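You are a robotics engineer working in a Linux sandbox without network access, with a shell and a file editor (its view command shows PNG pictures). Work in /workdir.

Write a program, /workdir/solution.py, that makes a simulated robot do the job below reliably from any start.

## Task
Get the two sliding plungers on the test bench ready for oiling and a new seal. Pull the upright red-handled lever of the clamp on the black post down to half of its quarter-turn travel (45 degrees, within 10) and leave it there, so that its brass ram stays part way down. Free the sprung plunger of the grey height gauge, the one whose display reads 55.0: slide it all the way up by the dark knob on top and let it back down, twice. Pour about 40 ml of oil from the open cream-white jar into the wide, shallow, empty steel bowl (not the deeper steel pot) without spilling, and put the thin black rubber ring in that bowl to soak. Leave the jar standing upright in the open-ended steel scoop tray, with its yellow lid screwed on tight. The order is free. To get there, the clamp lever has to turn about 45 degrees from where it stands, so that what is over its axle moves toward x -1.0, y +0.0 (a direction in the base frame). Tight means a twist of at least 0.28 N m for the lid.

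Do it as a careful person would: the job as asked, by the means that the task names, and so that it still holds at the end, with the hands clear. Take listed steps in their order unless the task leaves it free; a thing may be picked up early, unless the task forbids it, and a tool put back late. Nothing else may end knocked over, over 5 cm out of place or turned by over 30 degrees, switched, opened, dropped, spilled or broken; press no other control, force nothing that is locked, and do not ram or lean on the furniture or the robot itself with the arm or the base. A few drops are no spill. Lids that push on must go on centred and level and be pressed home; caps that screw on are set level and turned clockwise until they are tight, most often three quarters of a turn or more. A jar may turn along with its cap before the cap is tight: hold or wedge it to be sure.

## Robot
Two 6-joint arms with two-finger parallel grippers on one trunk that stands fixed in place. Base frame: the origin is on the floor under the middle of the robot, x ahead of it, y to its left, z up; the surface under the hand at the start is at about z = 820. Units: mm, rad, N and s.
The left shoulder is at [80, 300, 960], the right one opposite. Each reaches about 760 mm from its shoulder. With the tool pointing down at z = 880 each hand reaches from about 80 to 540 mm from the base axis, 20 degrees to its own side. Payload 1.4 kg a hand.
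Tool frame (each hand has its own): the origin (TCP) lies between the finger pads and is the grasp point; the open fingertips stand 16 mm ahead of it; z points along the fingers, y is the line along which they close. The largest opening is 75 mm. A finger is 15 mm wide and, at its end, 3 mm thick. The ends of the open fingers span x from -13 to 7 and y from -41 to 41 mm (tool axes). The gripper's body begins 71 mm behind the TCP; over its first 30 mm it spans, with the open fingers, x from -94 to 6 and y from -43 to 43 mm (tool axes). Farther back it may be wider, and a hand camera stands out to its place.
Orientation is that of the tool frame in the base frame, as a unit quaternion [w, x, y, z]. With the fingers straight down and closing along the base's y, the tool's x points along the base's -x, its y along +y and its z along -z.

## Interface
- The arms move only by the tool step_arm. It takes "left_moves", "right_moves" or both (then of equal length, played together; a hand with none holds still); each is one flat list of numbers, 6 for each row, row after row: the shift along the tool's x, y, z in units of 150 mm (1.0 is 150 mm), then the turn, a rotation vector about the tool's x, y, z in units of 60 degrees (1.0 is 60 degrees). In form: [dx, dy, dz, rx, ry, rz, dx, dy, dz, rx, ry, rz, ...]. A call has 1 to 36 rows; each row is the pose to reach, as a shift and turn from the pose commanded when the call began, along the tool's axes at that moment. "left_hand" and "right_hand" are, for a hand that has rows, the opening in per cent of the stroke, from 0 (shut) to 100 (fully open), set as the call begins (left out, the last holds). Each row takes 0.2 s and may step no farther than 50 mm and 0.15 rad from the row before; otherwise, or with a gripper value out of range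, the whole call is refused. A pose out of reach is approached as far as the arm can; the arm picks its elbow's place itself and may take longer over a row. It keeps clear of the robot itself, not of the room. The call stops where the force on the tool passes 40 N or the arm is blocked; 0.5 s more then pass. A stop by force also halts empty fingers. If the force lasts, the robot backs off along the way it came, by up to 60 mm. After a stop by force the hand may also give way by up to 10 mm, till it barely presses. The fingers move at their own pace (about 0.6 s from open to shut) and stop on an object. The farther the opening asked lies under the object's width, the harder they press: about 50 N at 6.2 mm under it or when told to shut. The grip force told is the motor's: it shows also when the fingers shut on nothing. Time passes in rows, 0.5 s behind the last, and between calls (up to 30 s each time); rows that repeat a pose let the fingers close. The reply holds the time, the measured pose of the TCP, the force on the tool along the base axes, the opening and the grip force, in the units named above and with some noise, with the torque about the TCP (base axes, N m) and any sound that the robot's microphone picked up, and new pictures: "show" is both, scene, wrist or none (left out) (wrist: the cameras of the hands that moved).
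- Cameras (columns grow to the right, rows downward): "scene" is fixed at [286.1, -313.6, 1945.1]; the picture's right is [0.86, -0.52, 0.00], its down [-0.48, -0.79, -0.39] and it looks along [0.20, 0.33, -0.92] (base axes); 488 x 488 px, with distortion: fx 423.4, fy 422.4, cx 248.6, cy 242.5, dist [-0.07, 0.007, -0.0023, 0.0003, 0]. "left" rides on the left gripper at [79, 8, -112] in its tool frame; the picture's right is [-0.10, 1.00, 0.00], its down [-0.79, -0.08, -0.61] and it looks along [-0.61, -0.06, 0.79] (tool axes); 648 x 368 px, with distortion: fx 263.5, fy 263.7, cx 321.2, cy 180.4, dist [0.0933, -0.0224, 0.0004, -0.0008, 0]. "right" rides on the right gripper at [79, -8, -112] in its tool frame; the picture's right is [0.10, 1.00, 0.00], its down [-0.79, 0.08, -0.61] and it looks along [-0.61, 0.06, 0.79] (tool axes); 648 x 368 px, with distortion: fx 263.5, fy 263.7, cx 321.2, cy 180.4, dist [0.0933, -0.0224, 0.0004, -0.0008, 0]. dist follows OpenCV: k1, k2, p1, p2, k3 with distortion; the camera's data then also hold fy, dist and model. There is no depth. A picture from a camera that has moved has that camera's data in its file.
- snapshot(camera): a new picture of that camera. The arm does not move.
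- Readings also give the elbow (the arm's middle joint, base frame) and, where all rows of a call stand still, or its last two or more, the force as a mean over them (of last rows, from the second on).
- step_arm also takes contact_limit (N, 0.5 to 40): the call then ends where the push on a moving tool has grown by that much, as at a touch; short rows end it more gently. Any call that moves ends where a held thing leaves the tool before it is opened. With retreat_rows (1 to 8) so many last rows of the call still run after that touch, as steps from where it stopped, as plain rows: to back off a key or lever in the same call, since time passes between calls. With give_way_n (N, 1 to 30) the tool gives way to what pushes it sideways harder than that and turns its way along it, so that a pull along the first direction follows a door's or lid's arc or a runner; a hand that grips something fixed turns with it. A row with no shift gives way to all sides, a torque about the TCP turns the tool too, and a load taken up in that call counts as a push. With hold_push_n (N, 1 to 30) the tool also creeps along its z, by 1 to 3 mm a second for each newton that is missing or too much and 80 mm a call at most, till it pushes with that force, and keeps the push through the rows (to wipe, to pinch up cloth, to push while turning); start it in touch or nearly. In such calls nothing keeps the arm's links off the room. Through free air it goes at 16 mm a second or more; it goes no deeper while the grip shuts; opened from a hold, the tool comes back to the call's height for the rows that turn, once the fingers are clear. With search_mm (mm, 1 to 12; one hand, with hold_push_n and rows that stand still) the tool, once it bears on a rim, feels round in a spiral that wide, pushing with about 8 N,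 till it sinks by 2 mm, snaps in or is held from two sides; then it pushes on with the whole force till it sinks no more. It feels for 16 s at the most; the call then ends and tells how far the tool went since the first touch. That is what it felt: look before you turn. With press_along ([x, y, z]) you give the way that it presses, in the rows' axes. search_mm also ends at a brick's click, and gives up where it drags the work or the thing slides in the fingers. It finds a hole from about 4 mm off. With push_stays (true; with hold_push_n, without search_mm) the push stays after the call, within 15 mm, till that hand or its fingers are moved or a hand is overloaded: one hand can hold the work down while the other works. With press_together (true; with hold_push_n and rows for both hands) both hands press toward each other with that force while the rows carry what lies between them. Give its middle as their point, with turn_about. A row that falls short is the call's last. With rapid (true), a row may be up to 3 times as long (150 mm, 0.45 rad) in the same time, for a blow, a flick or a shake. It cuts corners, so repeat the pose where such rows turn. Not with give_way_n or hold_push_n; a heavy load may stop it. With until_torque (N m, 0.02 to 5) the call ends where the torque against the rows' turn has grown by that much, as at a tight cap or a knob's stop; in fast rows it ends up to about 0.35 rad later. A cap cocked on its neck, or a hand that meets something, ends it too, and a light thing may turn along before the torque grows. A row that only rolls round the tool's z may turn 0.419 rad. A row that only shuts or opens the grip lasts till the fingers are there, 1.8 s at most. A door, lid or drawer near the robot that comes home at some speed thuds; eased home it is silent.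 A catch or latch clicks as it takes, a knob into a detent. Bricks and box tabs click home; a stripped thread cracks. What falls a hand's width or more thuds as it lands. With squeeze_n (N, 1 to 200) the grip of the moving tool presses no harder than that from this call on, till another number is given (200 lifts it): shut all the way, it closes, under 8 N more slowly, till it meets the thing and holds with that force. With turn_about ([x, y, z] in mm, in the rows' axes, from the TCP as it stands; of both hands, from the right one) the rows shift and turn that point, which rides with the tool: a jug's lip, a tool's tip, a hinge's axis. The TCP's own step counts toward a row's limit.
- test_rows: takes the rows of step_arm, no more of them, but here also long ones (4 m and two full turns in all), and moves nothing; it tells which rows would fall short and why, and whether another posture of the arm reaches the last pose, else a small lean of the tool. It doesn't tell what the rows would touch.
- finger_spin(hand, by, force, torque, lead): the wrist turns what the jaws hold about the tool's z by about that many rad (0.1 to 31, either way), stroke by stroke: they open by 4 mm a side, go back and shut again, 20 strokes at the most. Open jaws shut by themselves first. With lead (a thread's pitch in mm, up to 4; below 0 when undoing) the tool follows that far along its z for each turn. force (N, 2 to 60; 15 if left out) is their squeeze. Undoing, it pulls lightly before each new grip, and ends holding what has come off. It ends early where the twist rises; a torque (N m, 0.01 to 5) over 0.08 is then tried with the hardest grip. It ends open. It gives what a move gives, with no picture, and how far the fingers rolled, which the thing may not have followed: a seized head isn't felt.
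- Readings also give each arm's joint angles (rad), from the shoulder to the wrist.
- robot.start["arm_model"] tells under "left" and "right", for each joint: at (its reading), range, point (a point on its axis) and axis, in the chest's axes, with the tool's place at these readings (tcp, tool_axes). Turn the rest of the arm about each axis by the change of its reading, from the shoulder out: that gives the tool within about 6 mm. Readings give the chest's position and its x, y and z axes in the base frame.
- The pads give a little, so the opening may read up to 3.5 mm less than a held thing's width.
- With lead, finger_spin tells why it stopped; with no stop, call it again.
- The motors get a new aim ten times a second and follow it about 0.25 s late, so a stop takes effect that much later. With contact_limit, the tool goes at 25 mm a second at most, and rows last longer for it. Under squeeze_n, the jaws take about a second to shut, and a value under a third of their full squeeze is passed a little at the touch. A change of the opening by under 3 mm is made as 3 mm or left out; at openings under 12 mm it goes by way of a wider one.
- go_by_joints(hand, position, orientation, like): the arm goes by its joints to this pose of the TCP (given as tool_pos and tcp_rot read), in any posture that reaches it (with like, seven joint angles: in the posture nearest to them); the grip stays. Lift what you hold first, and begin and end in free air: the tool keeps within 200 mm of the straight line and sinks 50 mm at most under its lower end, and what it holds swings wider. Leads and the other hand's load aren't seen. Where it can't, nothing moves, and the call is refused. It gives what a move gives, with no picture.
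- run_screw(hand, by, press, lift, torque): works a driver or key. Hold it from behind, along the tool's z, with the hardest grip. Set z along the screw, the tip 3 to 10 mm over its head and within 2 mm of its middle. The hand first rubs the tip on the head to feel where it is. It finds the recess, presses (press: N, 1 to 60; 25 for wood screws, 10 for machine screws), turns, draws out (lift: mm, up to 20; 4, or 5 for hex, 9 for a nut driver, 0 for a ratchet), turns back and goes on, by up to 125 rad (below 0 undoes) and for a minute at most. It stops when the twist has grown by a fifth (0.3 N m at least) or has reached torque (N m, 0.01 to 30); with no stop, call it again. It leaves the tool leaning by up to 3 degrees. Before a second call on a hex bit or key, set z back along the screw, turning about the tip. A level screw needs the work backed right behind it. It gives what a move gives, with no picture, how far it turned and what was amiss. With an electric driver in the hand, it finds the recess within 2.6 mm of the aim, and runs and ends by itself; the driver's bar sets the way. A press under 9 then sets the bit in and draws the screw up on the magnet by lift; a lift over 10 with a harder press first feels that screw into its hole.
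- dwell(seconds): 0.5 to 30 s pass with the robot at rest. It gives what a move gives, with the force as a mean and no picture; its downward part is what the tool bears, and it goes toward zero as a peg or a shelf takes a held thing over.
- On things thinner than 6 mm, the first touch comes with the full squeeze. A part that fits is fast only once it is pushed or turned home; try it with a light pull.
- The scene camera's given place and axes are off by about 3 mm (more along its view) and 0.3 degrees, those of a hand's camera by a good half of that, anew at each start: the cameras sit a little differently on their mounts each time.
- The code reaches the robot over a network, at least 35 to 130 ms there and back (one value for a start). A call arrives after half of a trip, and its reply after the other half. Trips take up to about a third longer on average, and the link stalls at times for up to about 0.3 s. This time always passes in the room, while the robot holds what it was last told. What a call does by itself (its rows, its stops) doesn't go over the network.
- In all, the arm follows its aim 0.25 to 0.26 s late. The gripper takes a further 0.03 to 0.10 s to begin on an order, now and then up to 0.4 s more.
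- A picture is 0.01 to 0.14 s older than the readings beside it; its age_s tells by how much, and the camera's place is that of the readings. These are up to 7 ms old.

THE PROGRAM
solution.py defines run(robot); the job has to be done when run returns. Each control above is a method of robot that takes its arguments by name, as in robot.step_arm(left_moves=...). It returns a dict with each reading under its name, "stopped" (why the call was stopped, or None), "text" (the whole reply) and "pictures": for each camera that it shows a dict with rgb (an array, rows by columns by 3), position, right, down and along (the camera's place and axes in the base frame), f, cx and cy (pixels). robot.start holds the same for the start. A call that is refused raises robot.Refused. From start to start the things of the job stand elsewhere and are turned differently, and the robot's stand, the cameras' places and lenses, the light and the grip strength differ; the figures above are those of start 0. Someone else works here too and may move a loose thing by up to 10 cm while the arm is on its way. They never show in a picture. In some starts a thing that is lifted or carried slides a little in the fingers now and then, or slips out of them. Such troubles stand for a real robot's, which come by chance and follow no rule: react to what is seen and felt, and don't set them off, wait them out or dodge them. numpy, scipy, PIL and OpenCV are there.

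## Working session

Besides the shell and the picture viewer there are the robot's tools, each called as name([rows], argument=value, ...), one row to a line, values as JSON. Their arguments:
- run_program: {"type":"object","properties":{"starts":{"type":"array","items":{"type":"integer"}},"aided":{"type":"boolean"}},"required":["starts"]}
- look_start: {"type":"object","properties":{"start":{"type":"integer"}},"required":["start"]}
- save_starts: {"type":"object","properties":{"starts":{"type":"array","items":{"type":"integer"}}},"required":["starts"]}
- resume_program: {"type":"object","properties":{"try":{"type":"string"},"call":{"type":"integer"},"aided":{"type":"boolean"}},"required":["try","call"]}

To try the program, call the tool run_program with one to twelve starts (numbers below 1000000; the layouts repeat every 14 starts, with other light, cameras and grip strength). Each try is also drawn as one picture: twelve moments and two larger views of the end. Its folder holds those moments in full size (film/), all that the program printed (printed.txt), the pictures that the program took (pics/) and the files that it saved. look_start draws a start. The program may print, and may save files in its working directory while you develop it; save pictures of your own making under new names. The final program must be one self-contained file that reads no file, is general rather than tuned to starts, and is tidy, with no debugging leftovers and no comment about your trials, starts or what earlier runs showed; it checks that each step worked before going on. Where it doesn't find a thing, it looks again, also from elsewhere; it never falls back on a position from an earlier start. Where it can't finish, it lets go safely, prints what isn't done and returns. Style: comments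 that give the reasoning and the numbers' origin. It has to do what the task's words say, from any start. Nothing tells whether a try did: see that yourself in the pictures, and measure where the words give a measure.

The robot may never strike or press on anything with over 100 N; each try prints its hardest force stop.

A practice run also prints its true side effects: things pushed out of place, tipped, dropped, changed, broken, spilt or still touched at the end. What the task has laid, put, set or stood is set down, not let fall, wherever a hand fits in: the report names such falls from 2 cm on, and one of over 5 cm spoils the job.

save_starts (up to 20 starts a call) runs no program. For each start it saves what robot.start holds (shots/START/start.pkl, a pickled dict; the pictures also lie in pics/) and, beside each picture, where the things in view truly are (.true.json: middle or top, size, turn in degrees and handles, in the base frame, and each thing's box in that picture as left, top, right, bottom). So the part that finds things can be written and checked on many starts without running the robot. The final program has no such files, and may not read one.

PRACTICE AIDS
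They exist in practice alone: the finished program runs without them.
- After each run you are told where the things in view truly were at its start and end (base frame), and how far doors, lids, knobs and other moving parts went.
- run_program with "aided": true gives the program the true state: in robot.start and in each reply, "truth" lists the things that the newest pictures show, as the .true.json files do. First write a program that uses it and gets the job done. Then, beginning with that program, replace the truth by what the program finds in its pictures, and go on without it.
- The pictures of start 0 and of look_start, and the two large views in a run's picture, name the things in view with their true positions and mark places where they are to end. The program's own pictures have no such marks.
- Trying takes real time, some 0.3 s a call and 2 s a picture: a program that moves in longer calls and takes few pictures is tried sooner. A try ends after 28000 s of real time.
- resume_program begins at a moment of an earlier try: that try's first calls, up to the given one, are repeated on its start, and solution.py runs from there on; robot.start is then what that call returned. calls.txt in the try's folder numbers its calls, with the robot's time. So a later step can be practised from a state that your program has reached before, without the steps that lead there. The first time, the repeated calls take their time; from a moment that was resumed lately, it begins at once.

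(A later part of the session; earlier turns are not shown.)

```bash
cd /workdir; ls; ls dev runs; cat runs/024_start7/out.txt | head -400
```

```text
__pycache__
dev
dump.py
pics
runs
shots
solution.py
start0
v
dev:
build.sh
core.py
devlib.py
edges.py
ehelp.py
find.py
hands.py
job.py
models.py
old
show.py
spy.py
t22.py
t23.py
t24.py
t25.py
t30.py
t31.py
t32.py

runs:
003_start3
004_start3
004_start4
005_start2
006_start7
007_start7
008_start7
009_start7
010_start7
011_start7
012_start7
013_start7
014_start7
015_start7
016_start7
017_start7
018_start7
019_start7
020_start7
021_start7
022_start28
022_start29
022_start30
022_start31
022_start32
022_start33
022_start34
022_start36
022_start37
022_start38
022_start40
022_start41
023_start7
024_start7
    1 r n6 p=[ 391.  -301.8  878.5] e=[-0.  -0.1  0. ] F=[-0. -0.  0.] o=75.0
    2 r n6 p=[ 392.2 -300.9  948.9] e=[-0.3  0.2  0.5] F=[ 1. -1. -2.] o=75.0
    4 l n6 p=[389.8 302.9 879.4] e=[0.  0.2 0. ] F=[-0.  0. -0.] o=75.0
    5 l n6 p=[391.2 302.9 947.5] e=[-0.4  0.6 -1.8] F=[ 1. -1. -3.] o=75.0
[6 t11.1] check_places 
[6 t11.1] look_round
  found [('ring', True, array([307., -87.])), ('lid', True, array([393.,  82.])), ('jar', True, array([522.,  51.])), ('bowl', True, array([ 467., -115.])), ('tray', True, array([396., 271.]))] 266.0 [662.5 115.  820. ] [ 695. -205.  820.]
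[49 t67.3] soak_ring
[49 t67.3] take_ring
[49 t67.3] approach right ring  13.9
    51 r n1 p=[299.1 -75.8 955.7] e=[ 1.2  0.7 -0.6] F=[-4. -4. -2.] o=75.0
  fit v21 ring [307.5 -82.8 819.8] d=[ 0.5  4.2 -0.2] tilt=0.0 share=0.78 c=[304.0, -89.0, 822.0] t=0
    53 r n3 p=[297.  -72.4 906.5] e=[-1.4 -0.   0.8] F=[ 0. -1.  2.] o=75.0
  fit v22 ring [307.5 -81.9 820.1] d=[0.  0.9 0.1] tilt=0.0 share=0.80 c=[304.0, -89.0, 822.0] t=0
    55 r n6 p=[296.8 -73.  903.8] e=[-0.2 -0.6 -2.8] F=[ 0. -1.  1.] o=21.9
    56 r n8 p=[298.3 -71.5 849. ] e=[-0.1  0.  -1.1] F=[0. 1. 2.] o=21.9
    57 r n4 p=[298.8 -70.7 837.1] e=[0.4 0.8 7.1] F=[3. 2. 6.] o=21.8
[57 t99.1] shut_on right ring
    58 r n6 p=[298.3 -69.9 836.7] e=[0.1 1.3 6.6] F=[3. 2. 6.] o=5.4
[58 t100.9] carry right [ 467.2 -114.8  942.9] 
    59 r n28 p=[ 466.8 -116.5  943.8] e=[-0.4 -1.7  0.9] F=[-11.  -6.  -4.] o=5.2
  fit v23 ring [ 474.9 -129.5  927.4] d=[0. 0. 0.] tilt=10.1 share=0.00 c=[471.0, -131.0, 934.0] t=12
  fit v23 bowl [ 467.3 -114.4  818.4] d=[ 0.1  0.4 -1.6] tilt=0.0 share=0.70 c=[462.0, -121.0, 848.0] t=0
[60 t107.1] lower right [ 451.2 -105.   840.2] 
    61 r n10 p=[ 451.9 -104.3  853.1] e=[0.8 0.8 1. ] F=[ 0. -1.  2.] o=5.2
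    62 r n7 p=[ 451.8 -104.4  840.1] e=[0.7 0.7 7. ] F=[1. 1. 5.] o=5.2
    63 r n1 p=[ 451.9 -104.6  841.1] e=[0.8 0.5 1.1] F=[-3. -1. -2.] o=5.2
    64 r n6 p=[ 453.5 -103.5  842.5] e=[2.6 1.3 2.4] F=[ 1.  0. -1.] o=18.3
    65 r n8 p=[ 467.2 -112.7  942.4] e=[-0.   1.7 -1. ] F=[-11.  -4.  -4.] o=18.3
    66 r n6 p=[ 467.1 -111.8  943.1] e=[-0.1  0.9  0.7] F=[ 0.  0. -0.] o=75.0
  fit v24 bowl [ 468.3 -115.5  818.3] d=[ 1.  -1.2 -1.7] tilt=0.0 share=0.78 c=[462.0, -121.0, 848.0] t=0
  fit v24 ring [ 464.8 -112.9  820.2] d=[1.5 0.2 0.2] tilt=0.0 share=0.83 c=[458.0, -119.0, 826.0] t=0
[69 t124.6] check_places 
  fit v25 lid [393.4  82.3 820.6] d=[0.  0.8 0. ] tilt=0.0 share=0.96 c=[390.0, 80.0, 827.0] t=0
  fit v25 jar [522.   52.8 819.5] d=[ 0.4  1.5 -0. ] tilt=0.0 share=0.97 c=[519.0, 50.0, 864.0] t=0
  fit v25 bowl [ 467.3 -117.5  818.3] d=[-1. -2. -0.] tilt=0.0 share=0.93 c=[462.0, -121.0, 848.0] t=0
  fit v25 tray [396.7 268.2 818.6] d=[ 0.3 -2.3 -0.1] tilt=0.0 share=0.85 
[70 t124.6] pour_oil
[70 t124.6] move jar [331.  10. 820.]
[70 t124.6] approach left jar 
    72 l n1 p=[486.2  70.3 976.9] e=[ 0.7 -0.4  0.5] F=[-5.  2. -2.] o=75.0
  fit v26 jar [524.   54.2 819.6] d=[ 2.4  2.9 -0.4] tilt=0.0 share=0.78 c=[519.0, 50.0, 864.0] t=0
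    74 l n3 p=[503.9  66.8 929.9] e=[1.  1.4 0.5] F=[-7.  3. -1.] o=75.0
  fit v27 jar [523.9  54.2 818.7] d=[-0.1  0.  -1.3] tilt=0.0 share=0.83 c=[519.0, 50.0, 864.0] t=0
    76 l n4 p=[513.   58.6 894.9] e=[-0.4 -1.2 -0.7] F=[-8.  5. -2.] o=75.0
    77 l n5 p=[526.1  54.6 866. ] e=[2.2 0.5 3.3] F=[-7.  4.  0.] o=75.0
[77 t134.5] shut_on left jar
    78 l n6 p=[526.4  54.  865.5] e=[ 0.3 -0.6 -0.5] F=[-5.  2.  1.] o=65.0
[78 t136.5] set_down left [331.  10. 820.]
[78 t136.5] carry left [333.3   9.  866.9] 
    79 l n16 p=[330.   11.5 877.5] e=[-3.3  2.6 -7.4] F=[ 6. -7. -1.] o=65.0
  fit v28 jar [327.4  13.5 830.3] d=[ 0.3  0.3 -0.4] tilt=1.5 share=0.84 c=[325.0, 13.0, 874.0] t=2
[80 t140.4] lower left [332.5   8.4 867.3] 
    81 l n1 p=[332.7   9.9 879.3] e=[ 0.2  1.6 -0. ] F=[ 5. -6. -1.] o=65.0
    82 l n6 p=[334.5   5.5 867.2] e=[ 2.  -2.8  6.8] F=[ 0. -2.  5.] o=65.0
    83 l n1 p=[334.4   6.  868.2] e=[ 1.9 -2.3  0.9] F=[-1.  0. -3.] o=65.0
    84 l n6 p=[334.8   5.8 869.3] e=[ 1.9 -2.8  2. ] F=[ 1. -0. -3.] o=75.0
    85 l n8 p=[312.8  29.4 956.9] e=[ 1.8 -2.1  5.3] F=[ 1.  0. -2.] o=75.0
  fit v29 jar [333.4   8.7 820.5] d=[0.2 1.8 0.5] tilt=0.0 share=0.75 c=[330.0, 8.0, 864.0] t=0
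[87 t151.7] approach right jar 
    89 r n1 p=[333.2   8.5 983.9] e=[-0.2 -0.2 -0.6] F=[-4. -6. -4.] o=75.0
  fit v30 jar [333.6  13.8 821.3] d=[0.1 5.1 1.3] tilt=0.0 share=0.89 c=[330.0, 8.0, 864.0] t=0
    91 r n2 p=[331.8  13.5 935.3] e=[-1.8 -0.3  0. ] F=[-4. -5.  0.] o=75.0
  fit v31 jar [333.3  13.8 819.9] d=[-0.2  0.  -0.1] tilt=0.0 share=0.86 c=[330.0, 8.0, 864.0] t=0
    93 r n4 p=[332.9  13.7 896.7] e=[-0.4 -0.  -2.1] F=[-4. -5. -1.] o=75.0
    94 r n5 p=[334.1  15.5 865. ] e=[0.8 1.7 1.2] F=[1. 0. 2.] o=75.0
[94 t160.8] gauge_oil 
  fit v32 jar [334.6  14.4 819.7] d=[ 1.2  0.5 -0.3] tilt=0.0 share=0.74 c=[330.0, 8.0, 864.0] t=0
  OIL 41.125 119.2 [(40.875, 0.18), (41.375, 0.26), (41.125, 0.23)]
[95 t160.8] shut_on right jar
    96 r n6 p=[335.2  15.7 864.5] e=[ 1.1  0.2 -0.5] F=[1. 1. 2.] o=65.4
[96 t162.9] tip_out 40.0
[96 t162.9] carry right [ 496.5 -102.5  938.6] 
    97 r n30 p=[ 495.4 -104.3  938.7] e=[-1.  -1.8 -7.4] F=[11.  7.  2.] o=65.4
  fit v33 jar [506.2 -98.8 892.5] d=[-1.2  0.3 -3.3] tilt=16.8 share=0.87 c=[487.0, -109.0, 938.0] t=19
  fit v33 bowl [ 467.5 -116.5  819.7] d=[-0.8 -0.9 -0.3] tilt=0.0 share=0.98 c=[462.0, -121.0, 848.0] t=0
    99 r n13 p=[ 501.2 -103.7  938.8] e=[-2.9 -3.3 -3. ] F=[ 6.  4. -1.] o=65.4
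  fit v34 jar [533.8 -87.9 909.6] d=[-2.1  0.  -0.5] tilt=54.2 share=0.85 c=[494.0, -108.0, 936.0] t=57
    101 r n19 p=[502.8 -99.2 943.9] e=[-2.1  1.5  0.1] F=[ 3.  2. -2.] o=65.2
    102 r n30 p=[ 504.  -100.9  943.4] e=[-0.4 -0.1 -3. ] F=[0. 1. 0.] o=65.2
    103 r n17 p=[ 504.1 -101.4  945.7] e=[7.5 3.  3.8] F=[-7. -2. -4.] o=65.2
[103 t188.2] set_down right [331.  10. 820.]
[103 t188.2] carry right [333.4  11.3 866.5] 
    104 r n28 p=[336.5  14.3 884.6] e=[3.2 3.1 0.2] F=[-0. -3. -2.] o=65.0
  fit v35 jar [335.6  15.  837.2] d=[ 1.6  1.6 -0.9] tilt=4.3 share=0.86 c=[330.0, 6.0, 883.0] t=6
[105 t194.5] lower right [334.2  12.  867.3] 
    106 r n1 p=[333.9  13.8 883. ] e=[-0.3  1.9  3.8] F=[-6. -8. -2.] o=65.0
    107 r n7 p=[334.8  10.1 865. ] e=[ 0.6 -1.8  4.8] F=[4. 6. 7.] o=65.0
    108 r n1 p=[334.8   9.1 865.9] e=[ 0.6 -2.8  1. ] F=[-0.  0. -2.] o=65.0
    109 r n6 p=[334.6   9.1 866. ] e=[ 0.8 -3.2  1.1] F=[-1.  0. -1.] o=74.8
    110 r n6 p=[335.1  10.2 935.1] e=[ 1.  -2.8  0.2] F=[-6. -8. -3.] o=74.8
[110 t201.9] approach right jar 
    113 r n1 p=[333.9   7.8 983. ] e=[ 1.9 -0.2  1.4] F=[-8. -9. -3.] o=74.8
  fit v36 jar [332.3   7.3 821. ] d=[ 0.4 -0.8  1. ] tilt=0.0 share=0.91 c=[328.0, 3.0, 864.0] t=0
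    115 r n2 p=[330.1   8.  933.2] e=[-2.2  0.8 -1.8] F=[1. 1. 2.] o=74.8
  fit v37 jar [331.6   7.7 820.3] d=[-0.7  0.4  0.3] tilt=0.0 share=0.86 c=[328.0, 3.0, 864.0] t=0
    117 r n3 p=[331.7   7.5 896.8] e=[ 0.1 -0.2 -2.5] F=[2. 2. 2.] o=74.8
    118 r n5 p=[330.9   9.1 866.9] e=[-0.7  1.5  2.6] F=[1. 0. 2.] o=74.8
[118 t208.7] gauge_oil 
  fit v38 jar [333.2   7.9 819.5] d=[ 1.6  0.2 -0.5] tilt=0.0 share=0.72 c=[328.0, 3.0, 864.0] t=0
  OIL 30.625 86.5 [(30.375, 0.19), (30.625, 0.26), (30.625, 0.37)]
[119 t208.7] shut_on right jar
    120 r n6 p=[331.    8.6 866.7] e=[ 0.1 -0.5 -0.2] F=[-3. -3.  1.] o=65.2
[120 t210.8] tip_out 7.3
[120 t210.8] carry right [ 492.2 -103.   941.3] 
    121 r n29 p=[ 489.4 -103.8  941.9] e=[-2.7 -0.8 -5.7] F=[9. 5. 1.] o=65.2
  fit v39 jar [503.  -97.2 893.9] d=[-1.8  1.9 -3.7] tilt=16.5 share=0.84 c=[483.0, -107.0, 940.0] t=19
  fit v39 bowl [ 467.7 -116.7  819.5] d=[ 0.2 -0.2 -0.5] tilt=0.0 share=1.00 c=[462.0, -121.0, 848.0] t=0
    123 r n15 p=[ 498.2 -104.7  935.3] e=[-2.5 -2.6 -3.8] F=[ 6.  4. -2.] o=65.2
  fit v40 jar [536.8 -86.4 911.9] d=[-2.7 -0.3 -1.2] tilt=62.0 share=0.88 c=[493.0, -107.0, 932.0] t=65
    125 r n7 p=[ 501.4 -102.1  943.1] e=[-1.1 -0.4  0.4] F=[ 3.  1. -1.] o=65.2
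    126 r n30 p=[ 502.4 -102.   942.6] e=[ 0.3 -0.1 -2.5] F=[0. 0. 1.] o=65.2
    127 r n17 p=[ 497.8 -102.7  946.6] e=[3.5 2.7 3.6] F=[-8. -4. -4.] o=65.2
[127 t233.9] set_down right [331.  10. 820.]
[127 t233.9] carry right [331.9  10.  868.6] 
    128 r n28 p=[334.8  13.1 886.7] e=[2.9 3.1 0.1] F=[ 6.  6. -1.] o=65.2
  fit v41 jar [333.9  14.1 836.5] d=[ 0.2  0.4 -1.6] tilt=0.9 share=0.84 c=[331.0, 7.0, 883.0] t=3
[129 t240.3] lower right [331.6   9.7 870.2] 
    130 r n1 p=[331.7   9.5 882. ] e=[ 0.2 -0.1 -0.1] F=[ 2.  2. -2.] o=65.2
    131 r n6 p=[331.8   9.  867.8] e=[ 0.3 -0.6  4.7] F=[2. 4. 3.] o=65.2
    132 r n1 p=[330.9   8.7 870. ] e=[-0.7 -0.9  2.3] F=[-4. -4. -2.] o=65.2
    133 r n6 p=[331.5   8.9 870.5] e=[-0.1 -0.7  2.8] F=[ 0.  0. -2.] o=75.0
    134 r n6 p=[328.7   7.3 940. ] e=[-0.1  0.3  2.5] F=[ 0. -1. -2.] o=75.0
[134 t247.4] approach right jar 
    137 r n1 p=[330.2   9.8 980.7] e=[-1.   0.6 -0.9] F=[3. 2. 1.] o=75.0
  fit v42 jar [331.8  11.6 821.7] d=[0.6 2.4 1.7] tilt=0.0 share=0.93 c=[329.0, 6.0, 864.0] t=0
    139 r n2 p=[330.9  10.1 937.6] e=[-0.9 -1.4  1.9] F=[ 1. -0.  2.] o=75.0
  fit v43 jar [332.2  11.2 820.6] d=[ 0.4 -0.4  0.6] tilt=0.0 share=0.88 c=[329.0, 6.0, 864.0] t=0
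    141 r n4 p=[331.6  12.2 898. ] e=[-0.6  1.1 -1.6] F=[1. 1. 2.] o=75.0
    142 r n5 p=[333.8  12.1 865.3] e=[1.6 0.9 0.8] F=[-0.  0.  1.] o=75.0
[142 t254.0] gauge_oil 
  fit v44 jar [334.   11.  819.4] d=[ 1.7 -0.3 -0.6] tilt=0.0 share=0.75 c=[329.0, 6.0, 864.0] t=0
  OIL 29.875 84.2 [(29.875, 0.21), (30.125, 0.28), (29.625, 0.36)]
    144 r n6 p=[335.   11.8 934.6] e=[ 1.3 -0.  -0.6] F=[-6. -6. -2.] o=75.0
>>> poured 35 ml of 119
[146 t260.9] check_places 
  fit v45 lid [393.4  82.3 820.6] d=[0.  0.8 0. ] tilt=0.0 share=0.96 c=[390.0, 80.0, 827.0] t=0
  fit v45 jar [332.1   8.1 819.4] d=[-1.8 -2.9 -0. ] tilt=0.0 share=0.99 c=[329.0, 6.0, 864.0] t=0
  fit v45 bowl [ 466.8 -117.7  819.5] d=[-0.8 -1.  -0.1] tilt=0.0 share=0.97 c=[462.0, -121.0, 848.0] t=0
  fit v45 tray [396.7 268.2 818.6] d=[ 0.3 -2.3 -0.1] tilt=0.0 share=0.84 
[147 t260.9] stow_jar
[147 t260.9] start_lid
[147 t260.9] approach left lid 
    149 l n1 p=[393.1  82.2 954.7] e=[-0.3  0.7 -5. ] F=[ 6. -4.  2.] o=75.0
  fit v46 lid [393.6  81.7 821. ] d=[0.2 0.1 1. ] tilt=0.0 share=0.93 c=[390.0, 80.0, 827.0] t=0
    151 l n2 p=[393.7  81.1 915.1] e=[ 0.  -0.5  5. ] F=[10. -4.  1.] o=75.0
  fit v47 lid [393.4  81.8 820.5] d=[-0.3  0.1  0.5] tilt=0.0 share=0.96 c=[390.0, 80.0, 827.0] t=0
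    153 l n4 p=[392.3  83.6 874.2] e=[-1.1  1.8 -0.3] F=[-0. -1.  2.] o=75.0
    154 l n5 p=[394.4  81.2 838.4] e=[ 1.  -0.5 -1.1] F=[1. 0. 2.] o=75.0
[154 t269.7] shut_on left lid
    155 l n6 p=[393.8  82.  837.4] e=[-0.6  0.8 -1. ] F=[ 1. -0.  2.] o=56.5
[155 t271.7] carry left [339.3  16.3 950.4] 
    156 l n21 p=[339.3  17.4 950.6] e=[0.  1.2 0.1] F=[ 7. -4.  2.] o=56.5
  fit v48 lid [339.9  15.9 931.5] d=[ 0.8 -1.1 -2.1] tilt=0.2 share=1.00 c=[336.0, 14.0, 940.0] t=0
  fit v48 jar [331.8   6.9 820.9] d=[-2.1 -4.1  0.9] tilt=0.0 share=0.89 c=[329.0, 6.0, 864.0] t=0
    158 l n3 p=[322.7  15.7 948. ] e=[-0.9 -0.8  0.8] F=[ 6. -6.  1.] o=56.5
    159 l n3 p=[323.   17.5 937.7] e=[-0.6  1.  -1.5] F=[-2.  1.  1.] o=56.5
    160 l n12 p=[332.2   7.9 923.8] e=[-0.6  1.1 -0.8] F=[-3.  4. -2.] o=56.5
    161 l n8 p=[334.2   5.7 917.1] e=[-0.5  0.9  4.1] F=[ 2. -1.  5.] o=56.5
    162 l n1 p=[334.4   6.3 916.3] e=[ 0.1  0.9 -0.9] F=[-4.  4.  8.] o=56.5
    163 l n23 p=[339.2   5.3 915.4] e=[ 2.6  1.8 -1.7] F=[1. 0. 8.] o=56.5 T=0.08/-0.04
    164 l n3 p=[338.9   5.4 916.9] e=[ 2.2  1.8 -0.3] F=[ 1. -1. -1.] o=56.5 T=0.01/-0.06
    165 l n4 p=[341.4   5.2 932.5] e=[ 2.5 -0.2 -2.5] F=[-7.  8. -4.] o=56.5
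  fit v49 closed_jar [342.    7.3 837.6] d=[2.1 1.8 2. ] tilt=0.2 share=0.89 c=[339.0, 5.0, 880.0] t=1
[166 t293.0] tighten
[166 t293.0] carry left [ 300.  160. 1055.] 
    167 l n29 p=[ 295.9  161.8 1054.6] e=[-4.2  1.9 -0.5] F=[ 2. -1.  2.] o=56.5
  fit v50 closed_jar [312.7 130.4 966. ] d=[ 1.4 -2.5  0.6] tilt=20.5 share=0.95 c=[301.0, 141.0, 1006.0] t=20
    170 r n3 p=[ 252.4   56.6 1009.3] e=[-1.2  0.1  1.3] F=[-3. -5.  0.] o=75.0
  fit v51 closed_jar [310.8 126.3 967.8] d=[-1.9 -4.2  1.9] tilt=19.4 share=0.81 c=[300.0, 141.0, 1006.0] t=20
    172 r n3 p=[ 274.2   85.2 1004.6] e=[0.4 0.4 1.3] F=[-3. -4. -1.] o=75.0
  fit v52 closed_jar [310.8 126.7 967.2] d=[ 0.   0.4 -0.7] tilt=18.5 share=0.81 c=[300.0, 141.0, 1006.0] t=20
    174 r n4 p=[290.3 108.9 997.1] e=[-0.2 -0.7 -0.6] F=[-2. -3.  0.] o=75.0
    175 r n6 p=[307.2 135.5 994.1] e=[0.4 1.2 1.5] F=[-2. -2.  4.] o=75.0
    176 r n6 p=[307.4 135.5 994.9] e=[0.1 0.  0.8] F=[-1. -1.  1.] o=66.0
    177 l n5 p=[ 297.   159.7 1053.7] e=[ 0.3 -2.  -1.1] F=[-3.  1. -4.] o=56.5 T=0.07/-0.03
    178 l n5 p=[ 298.1  159.  1054. ] e=[ 0.5 -2.5 -1.1] F=[-4.  2. -5.] o=56.5 T=0.07/-0.08
    179 l n5 p=[ 299.   158.2 1054. ] e=[ 0.8 -2.8 -1.4] F=[-4.  2. -5.] o=56.5 T=0.07/-0.03
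    180 l n5 p=[ 299.4  157.8 1054.1] e=[ 0.6 -2.5 -1.6] F=[-2.  1. -4.] o=56.5 T=0.08/-0.05
    181 l n5 p=[ 299.6  156.9 1054.4] e=[ 0.4 -2.6 -1.7] F=[-3.  1. -5.] o=56.5 T=0.07/-0.06
    182 l n5 p=[ 299.4  156.3 1054.4] e=[ 0.2 -2.4 -1.9] F=[-4.  2. -5.] o=56.5 T=0.09/-0.08
    183 l n5 p=[ 299.6  156.1 1056.1] e=[ 0.3 -1.7 -0.6] F=[ 2.  0. -2.] o=56.5 T=0.07/-0.08
    184 l n5 p=[ 299.4  155.3 1056.2] e=[ 0.5 -1.6 -0.9] F=[ 4. -1.  2.] o=56.5 T=0.04/-0.09
    185 l n5 p=[ 298.8  154.9 1056.4] e=[ 0.4 -1.3 -0.9] F=[ 4. -0.  2.] o=56.5 T=0.11/-0.10
    186 l n5 p=[ 298.2  155.1 1056.6] e=[ 0.5 -0.5 -0.7] F=[ 4. -1.  2.] o=56.5 T=0.13/-0.16
    187 l n5 p=[ 297.9  154.3 1057.1] e=[ 1.  -0.9 -0.2] F=[ 4. -2.  2.] o=56.5 T=0.39/-0.24
    188 l n3 p=[ 298.2  154.2 1057.2] e=[ 1.5 -0.9 -0.2] F=[ 2.  0. -0.] o=56.5 T=0.39/-0.29
    189 l n3 p=[ 298.8  153.8 1057. ] e=[ 2.3 -1.2 -0.3] F=[ 4. -0.  1.] o=56.5 T=0.43/-0.35
    190 l n3 p=[ 299.   153.6 1057.1] e=[ 2.7 -1.4 -0.3] F=[ 4. -0.  1.] o=56.5 T=0.51/-0.40
    191 l n3 p=[ 299.   153.9 1057.2] e=[ 3.  -0.9 -0.1] F=[ 5. -1.  2.] o=56.5 T=0.58/-0.42
    192 l n3 p=[ 299.7  154.5 1057.3] e=[ 4.1 -0.1  0. ] F=[ 6. -2.  2.] o=56.5 T=0.75/-0.64
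    193 l n4 p=[ 298.6  154.9 1057. ] e=[ 2.7  0.5 -0.4] F=[-3.  4. -5.] o=56.5 T=-0.03/-0.05
    194 r n6 p=[309.6 136.1 997. ] e=[2.4 0.6 2.9] F=[-1. -2. -0.] o=75.0
    195 r n10 p=[ 243.7   35.1 1017.4] e=[ 1.2 -1.1  4.3] F=[2. 3. 0.] o=75.0
[196 t346.6] put_in_tray
[196 t346.6] carry left [398.5 271.9 998.6] 
    197 l n25 p=[403.1 268.7 996.4] e=[ 4.5 -3.1 -2.2] F=[-3.  1. -2.] o=56.5
  fit v53 closed_jar [404.2 266.9 901.1] d=[2.4 1.1 0.1] tilt=1.5 share=0.94 c=[401.0, 264.0, 947.0] t=2
  fit v53 tray [396.2 270.6 820. ] d=[-0.2  0.1 -0. ] tilt=0.0 share=0.74 
    199 l n1 p=[396.4 270.  993.1] e=[-0.5 -0.6 -1.7] F=[6. 0. 0.] o=56.5
    200 l n5 p=[397.  271.3 954.6] e=[0.  0.7 2.2] F=[ 6. -1.  2.] o=56.5
[200 t354.8] lower left [396.9 270.7 917.3] 
    201 l n3 p=[397.  270.6 929.1] e=[ 0.   0.  -0.2] F=[ 0. -1.  1.] o=56.5
    202 l n6 p=[397.2 269.4 915. ] e=[ 0.3 -1.2  4.6] F=[2. 1. 4.] o=56.5
    203 l n1 p=[396.4 270.  915.9] e=[-0.5 -0.6  0.8] F=[ 0.  0. -3.] o=56.5
    204 l n6 p=[397.7 269.9 917.3] e=[ 0.8 -0.6  2.2] F=[-1. -0. -2.] o=72.5
    205 l n6 p=[395.7 270.7 986. ] e=[-1.3  0.3  0.9] F=[-5.  1. -3.] o=72.5
  fit v54 closed_jar [395.9 270.4 823.2] d=[-0.6  0.9  3.2] tilt=0.0 share=0.90 c=[394.0, 267.0, 866.0] t=0
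  fit v54 tray [397.2 269.3 819.6] d=[ 0.9 -1.4 -0.3] tilt=0.0 share=0.63 
[207 t364.6] free_plunger
[207 t364.6] home_in left  [ 674.5  115.  1069. ]  
    209 l n1 p=[ 546.3  152.7 1105.3] e=[ 1.3 -1.2  0. ] F=[-4.  1. -4.] o=59.5
  fit v55 knob [ 675.3  112.8 1067.9] d=[ 0.8 -2.2 -1.1] tilt=0.0 share=0.86 c=[670.0, 110.0, 1030.0] n=-0.0
    211 l n3 p=[ 600.2  134.8 1089.3] e=[-1.  -0.3  0.7] F=[-7.  3. -2.] o=59.5
  fit v56 knob [ 682.   110.5 1067.8] d=[ 6.7 -2.3 -0.1] tilt=0.0 share=0.93 c=[670.0, 110.0, 1030.0] n=-0.0
    213 l n2 p=[ 644.4  122.6 1081.1] e=[-0.5  1.   2.9] F=[-8.  3. -4.] o=59.5
  fit v57 knob [ 678.9  112.4 1067.4] d=[-3.   1.9 -0.4] tilt=0.0 share=0.57 c=[670.0, 110.0, 1030.0] n=-0.0
    215 l n5 p=[ 679.8  113.1 1067.3] e=[ 0.9  0.7 -0.2] F=[-7.  1. -1.] o=59.5
    216 l n6 p=[ 680.4  113.1 1068.1] e=[ 0.6 -0.   0.8] F=[-3.  1. -0.] o=19.8
    ['heard: thud']
    217 l n13 p=[ 680.3  110.7 1108.7] e=[  1.4  -1.7 -18.8] F=[-8.  3. -7.] o=19.8
    218 l n4 p=[ 680.6  110.7 1109.1] e=[  1.6  -1.7 -30.4] F=[-9.  3. -9.] o=19.8
    219 l n14 p=[ 680.   111.1 1068.6] e=[ 1.1 -1.3  5.1] F=[ 7. -3.  4.] o=19.8
    220 l n6 p=[ 678.9  111.7 1063.3] e=[-0.2 -1.2  0.3] F=[ 6. -2.  1.] o=59.8
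    221 l n5 p=[ 642.2  123.  1074.2] e=[ 0.3 -0.5 -3.7] F=[ 7. -1.  2.] o=59.8
  fit v58 knob [ 679.4  111.4 1068.2] d=[ 0.5 -1.   0.8] tilt=0.0 share=0.96 c=[670.0, 110.0, 1030.0] n=-0.0
    223 l n5 p=[ 679.2  112.6 1070.7] e=[0.3 0.2 3.2] F=[-9.  2. -3.] o=59.8
    224 l n6 p=[ 679.3  113.4 1071.2] e=[0.1 0.8 0.5] F=[-3.  1. -0.] o=19.8
    ['heard: thud']
    225 l n12 p=[ 679.4  111.5 1111.8] e=[  0.5  -0.9 -15.7] F=[-9.  3. -7.] o=19.8
    226 l n4 p=[ 679.6  111.4 1112.2] e=[  0.7  -1.  -27.3] F=[-9.  3. -9.] o=19.8
    227 l n14 p=[ 678.8  111.3 1071.2] e=[-0.1 -1.1  7.7] F=[ 6. -2.  3.] o=19.8
    228 l n6 p=[ 678.3  111.8 1067.5] e=[-0.7 -0.5  4.5] F=[ 5. -1.  2.] o=59.8
    229 l n5 p=[ 642.6  122.7 1075.4] e=[ 0.7 -0.8 -2.5] F=[ 7. -2.  2.] o=59.8
  fit v59 knob [ 679.2  112.  1068.7] d=[ 0.3 -0.4  1.3] tilt=0.0 share=0.96 c=[670.0, 110.0, 1030.0] n=-0.0
    231 l n9 p=[ 549.2  151.4 1103.9] e=[-1.   1.   1.9] F=[ 6. -2.  2.] o=59.8
[232 t408.8] pull_lever
[232 t408.8] home_in right  [ 695. -205. 1108.]  
    234 r n1 p=[ 561.1 -204.2 1145.7] e=[1.3 0.8 1.5] F=[ 5. -0.  1.] o=60.0
  fit v60 lever [ 696.9 -202.8 1107.1] d=[ 1.9  2.2 -0.9] tilt=0.0 share=0.98 c=[688.0, -208.0, 1068.0] n=0.0
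    236 r n3 p=[ 619.3 -203.4 1129.7] e=[-0.4 -0.6  1.9] F=[-9. -1. -4.] o=60.0
  fit v61 lever [ 695.6 -203.  1106.9] d=[-1.4 -0.2 -0.3] tilt=0.0 share=0.61 c=[688.0, -208.0, 1068.0] n=0.0
    238 r n2 p=[ 657.  -204.2 1115.8] e=[ 0.1 -1.2 -1.4] F=[-8. -1. -3.] o=60.0
  fit v62 lever [ 696.4 -206.  1107.1] d=[ 0.8 -3.1  0.2] tilt=0.0 share=0.68 c=[688.0, -208.0, 1068.0] n=0.0
    240 r n1 p=[ 662.8 -206.1 1117.4] e=[ 0.2 -0.   1.4] F=[-6. -0. -3.] o=60.0
    241 r n5 p=[ 695.2 -205.6 1108.7] e=[-1.2  0.4  1.6] F=[-12.  -2.  -4.] o=60.0
    242 r n6 p=[ 695.3 -206.3 1109.2] e=[ 0.1 -0.7  0.5] F=[-2.  0.  0.] o=19.5
    243 r n17 p=[ 624.  -204.4 1085.4] e=[ 4.6  1.7 12. ] F=[8. 2. 1.] o=19.5
    244 r n4 p=[ 614.4 -204.3 1075.6] e=[ 2.8  1.7 11.7] F=[ 3. -0.  2.] o=19.5
    245 r n6 p=[ 613.3 -204.9 1067.6] e=[1.7 1.1 3.6] F=[ 0. -0.  1.] o=59.5
    246 r n10 p=[ 504.3 -207.1 1057.9] e=[ 2.6 -1.1 -0.3] F=[4. 1. 0.] o=59.5
  LEVER 49.87049028343705 c=[639.0, -208.0, 1046.0] n=48.8
>>> the lever stands at 50 degrees
>>> all done
```

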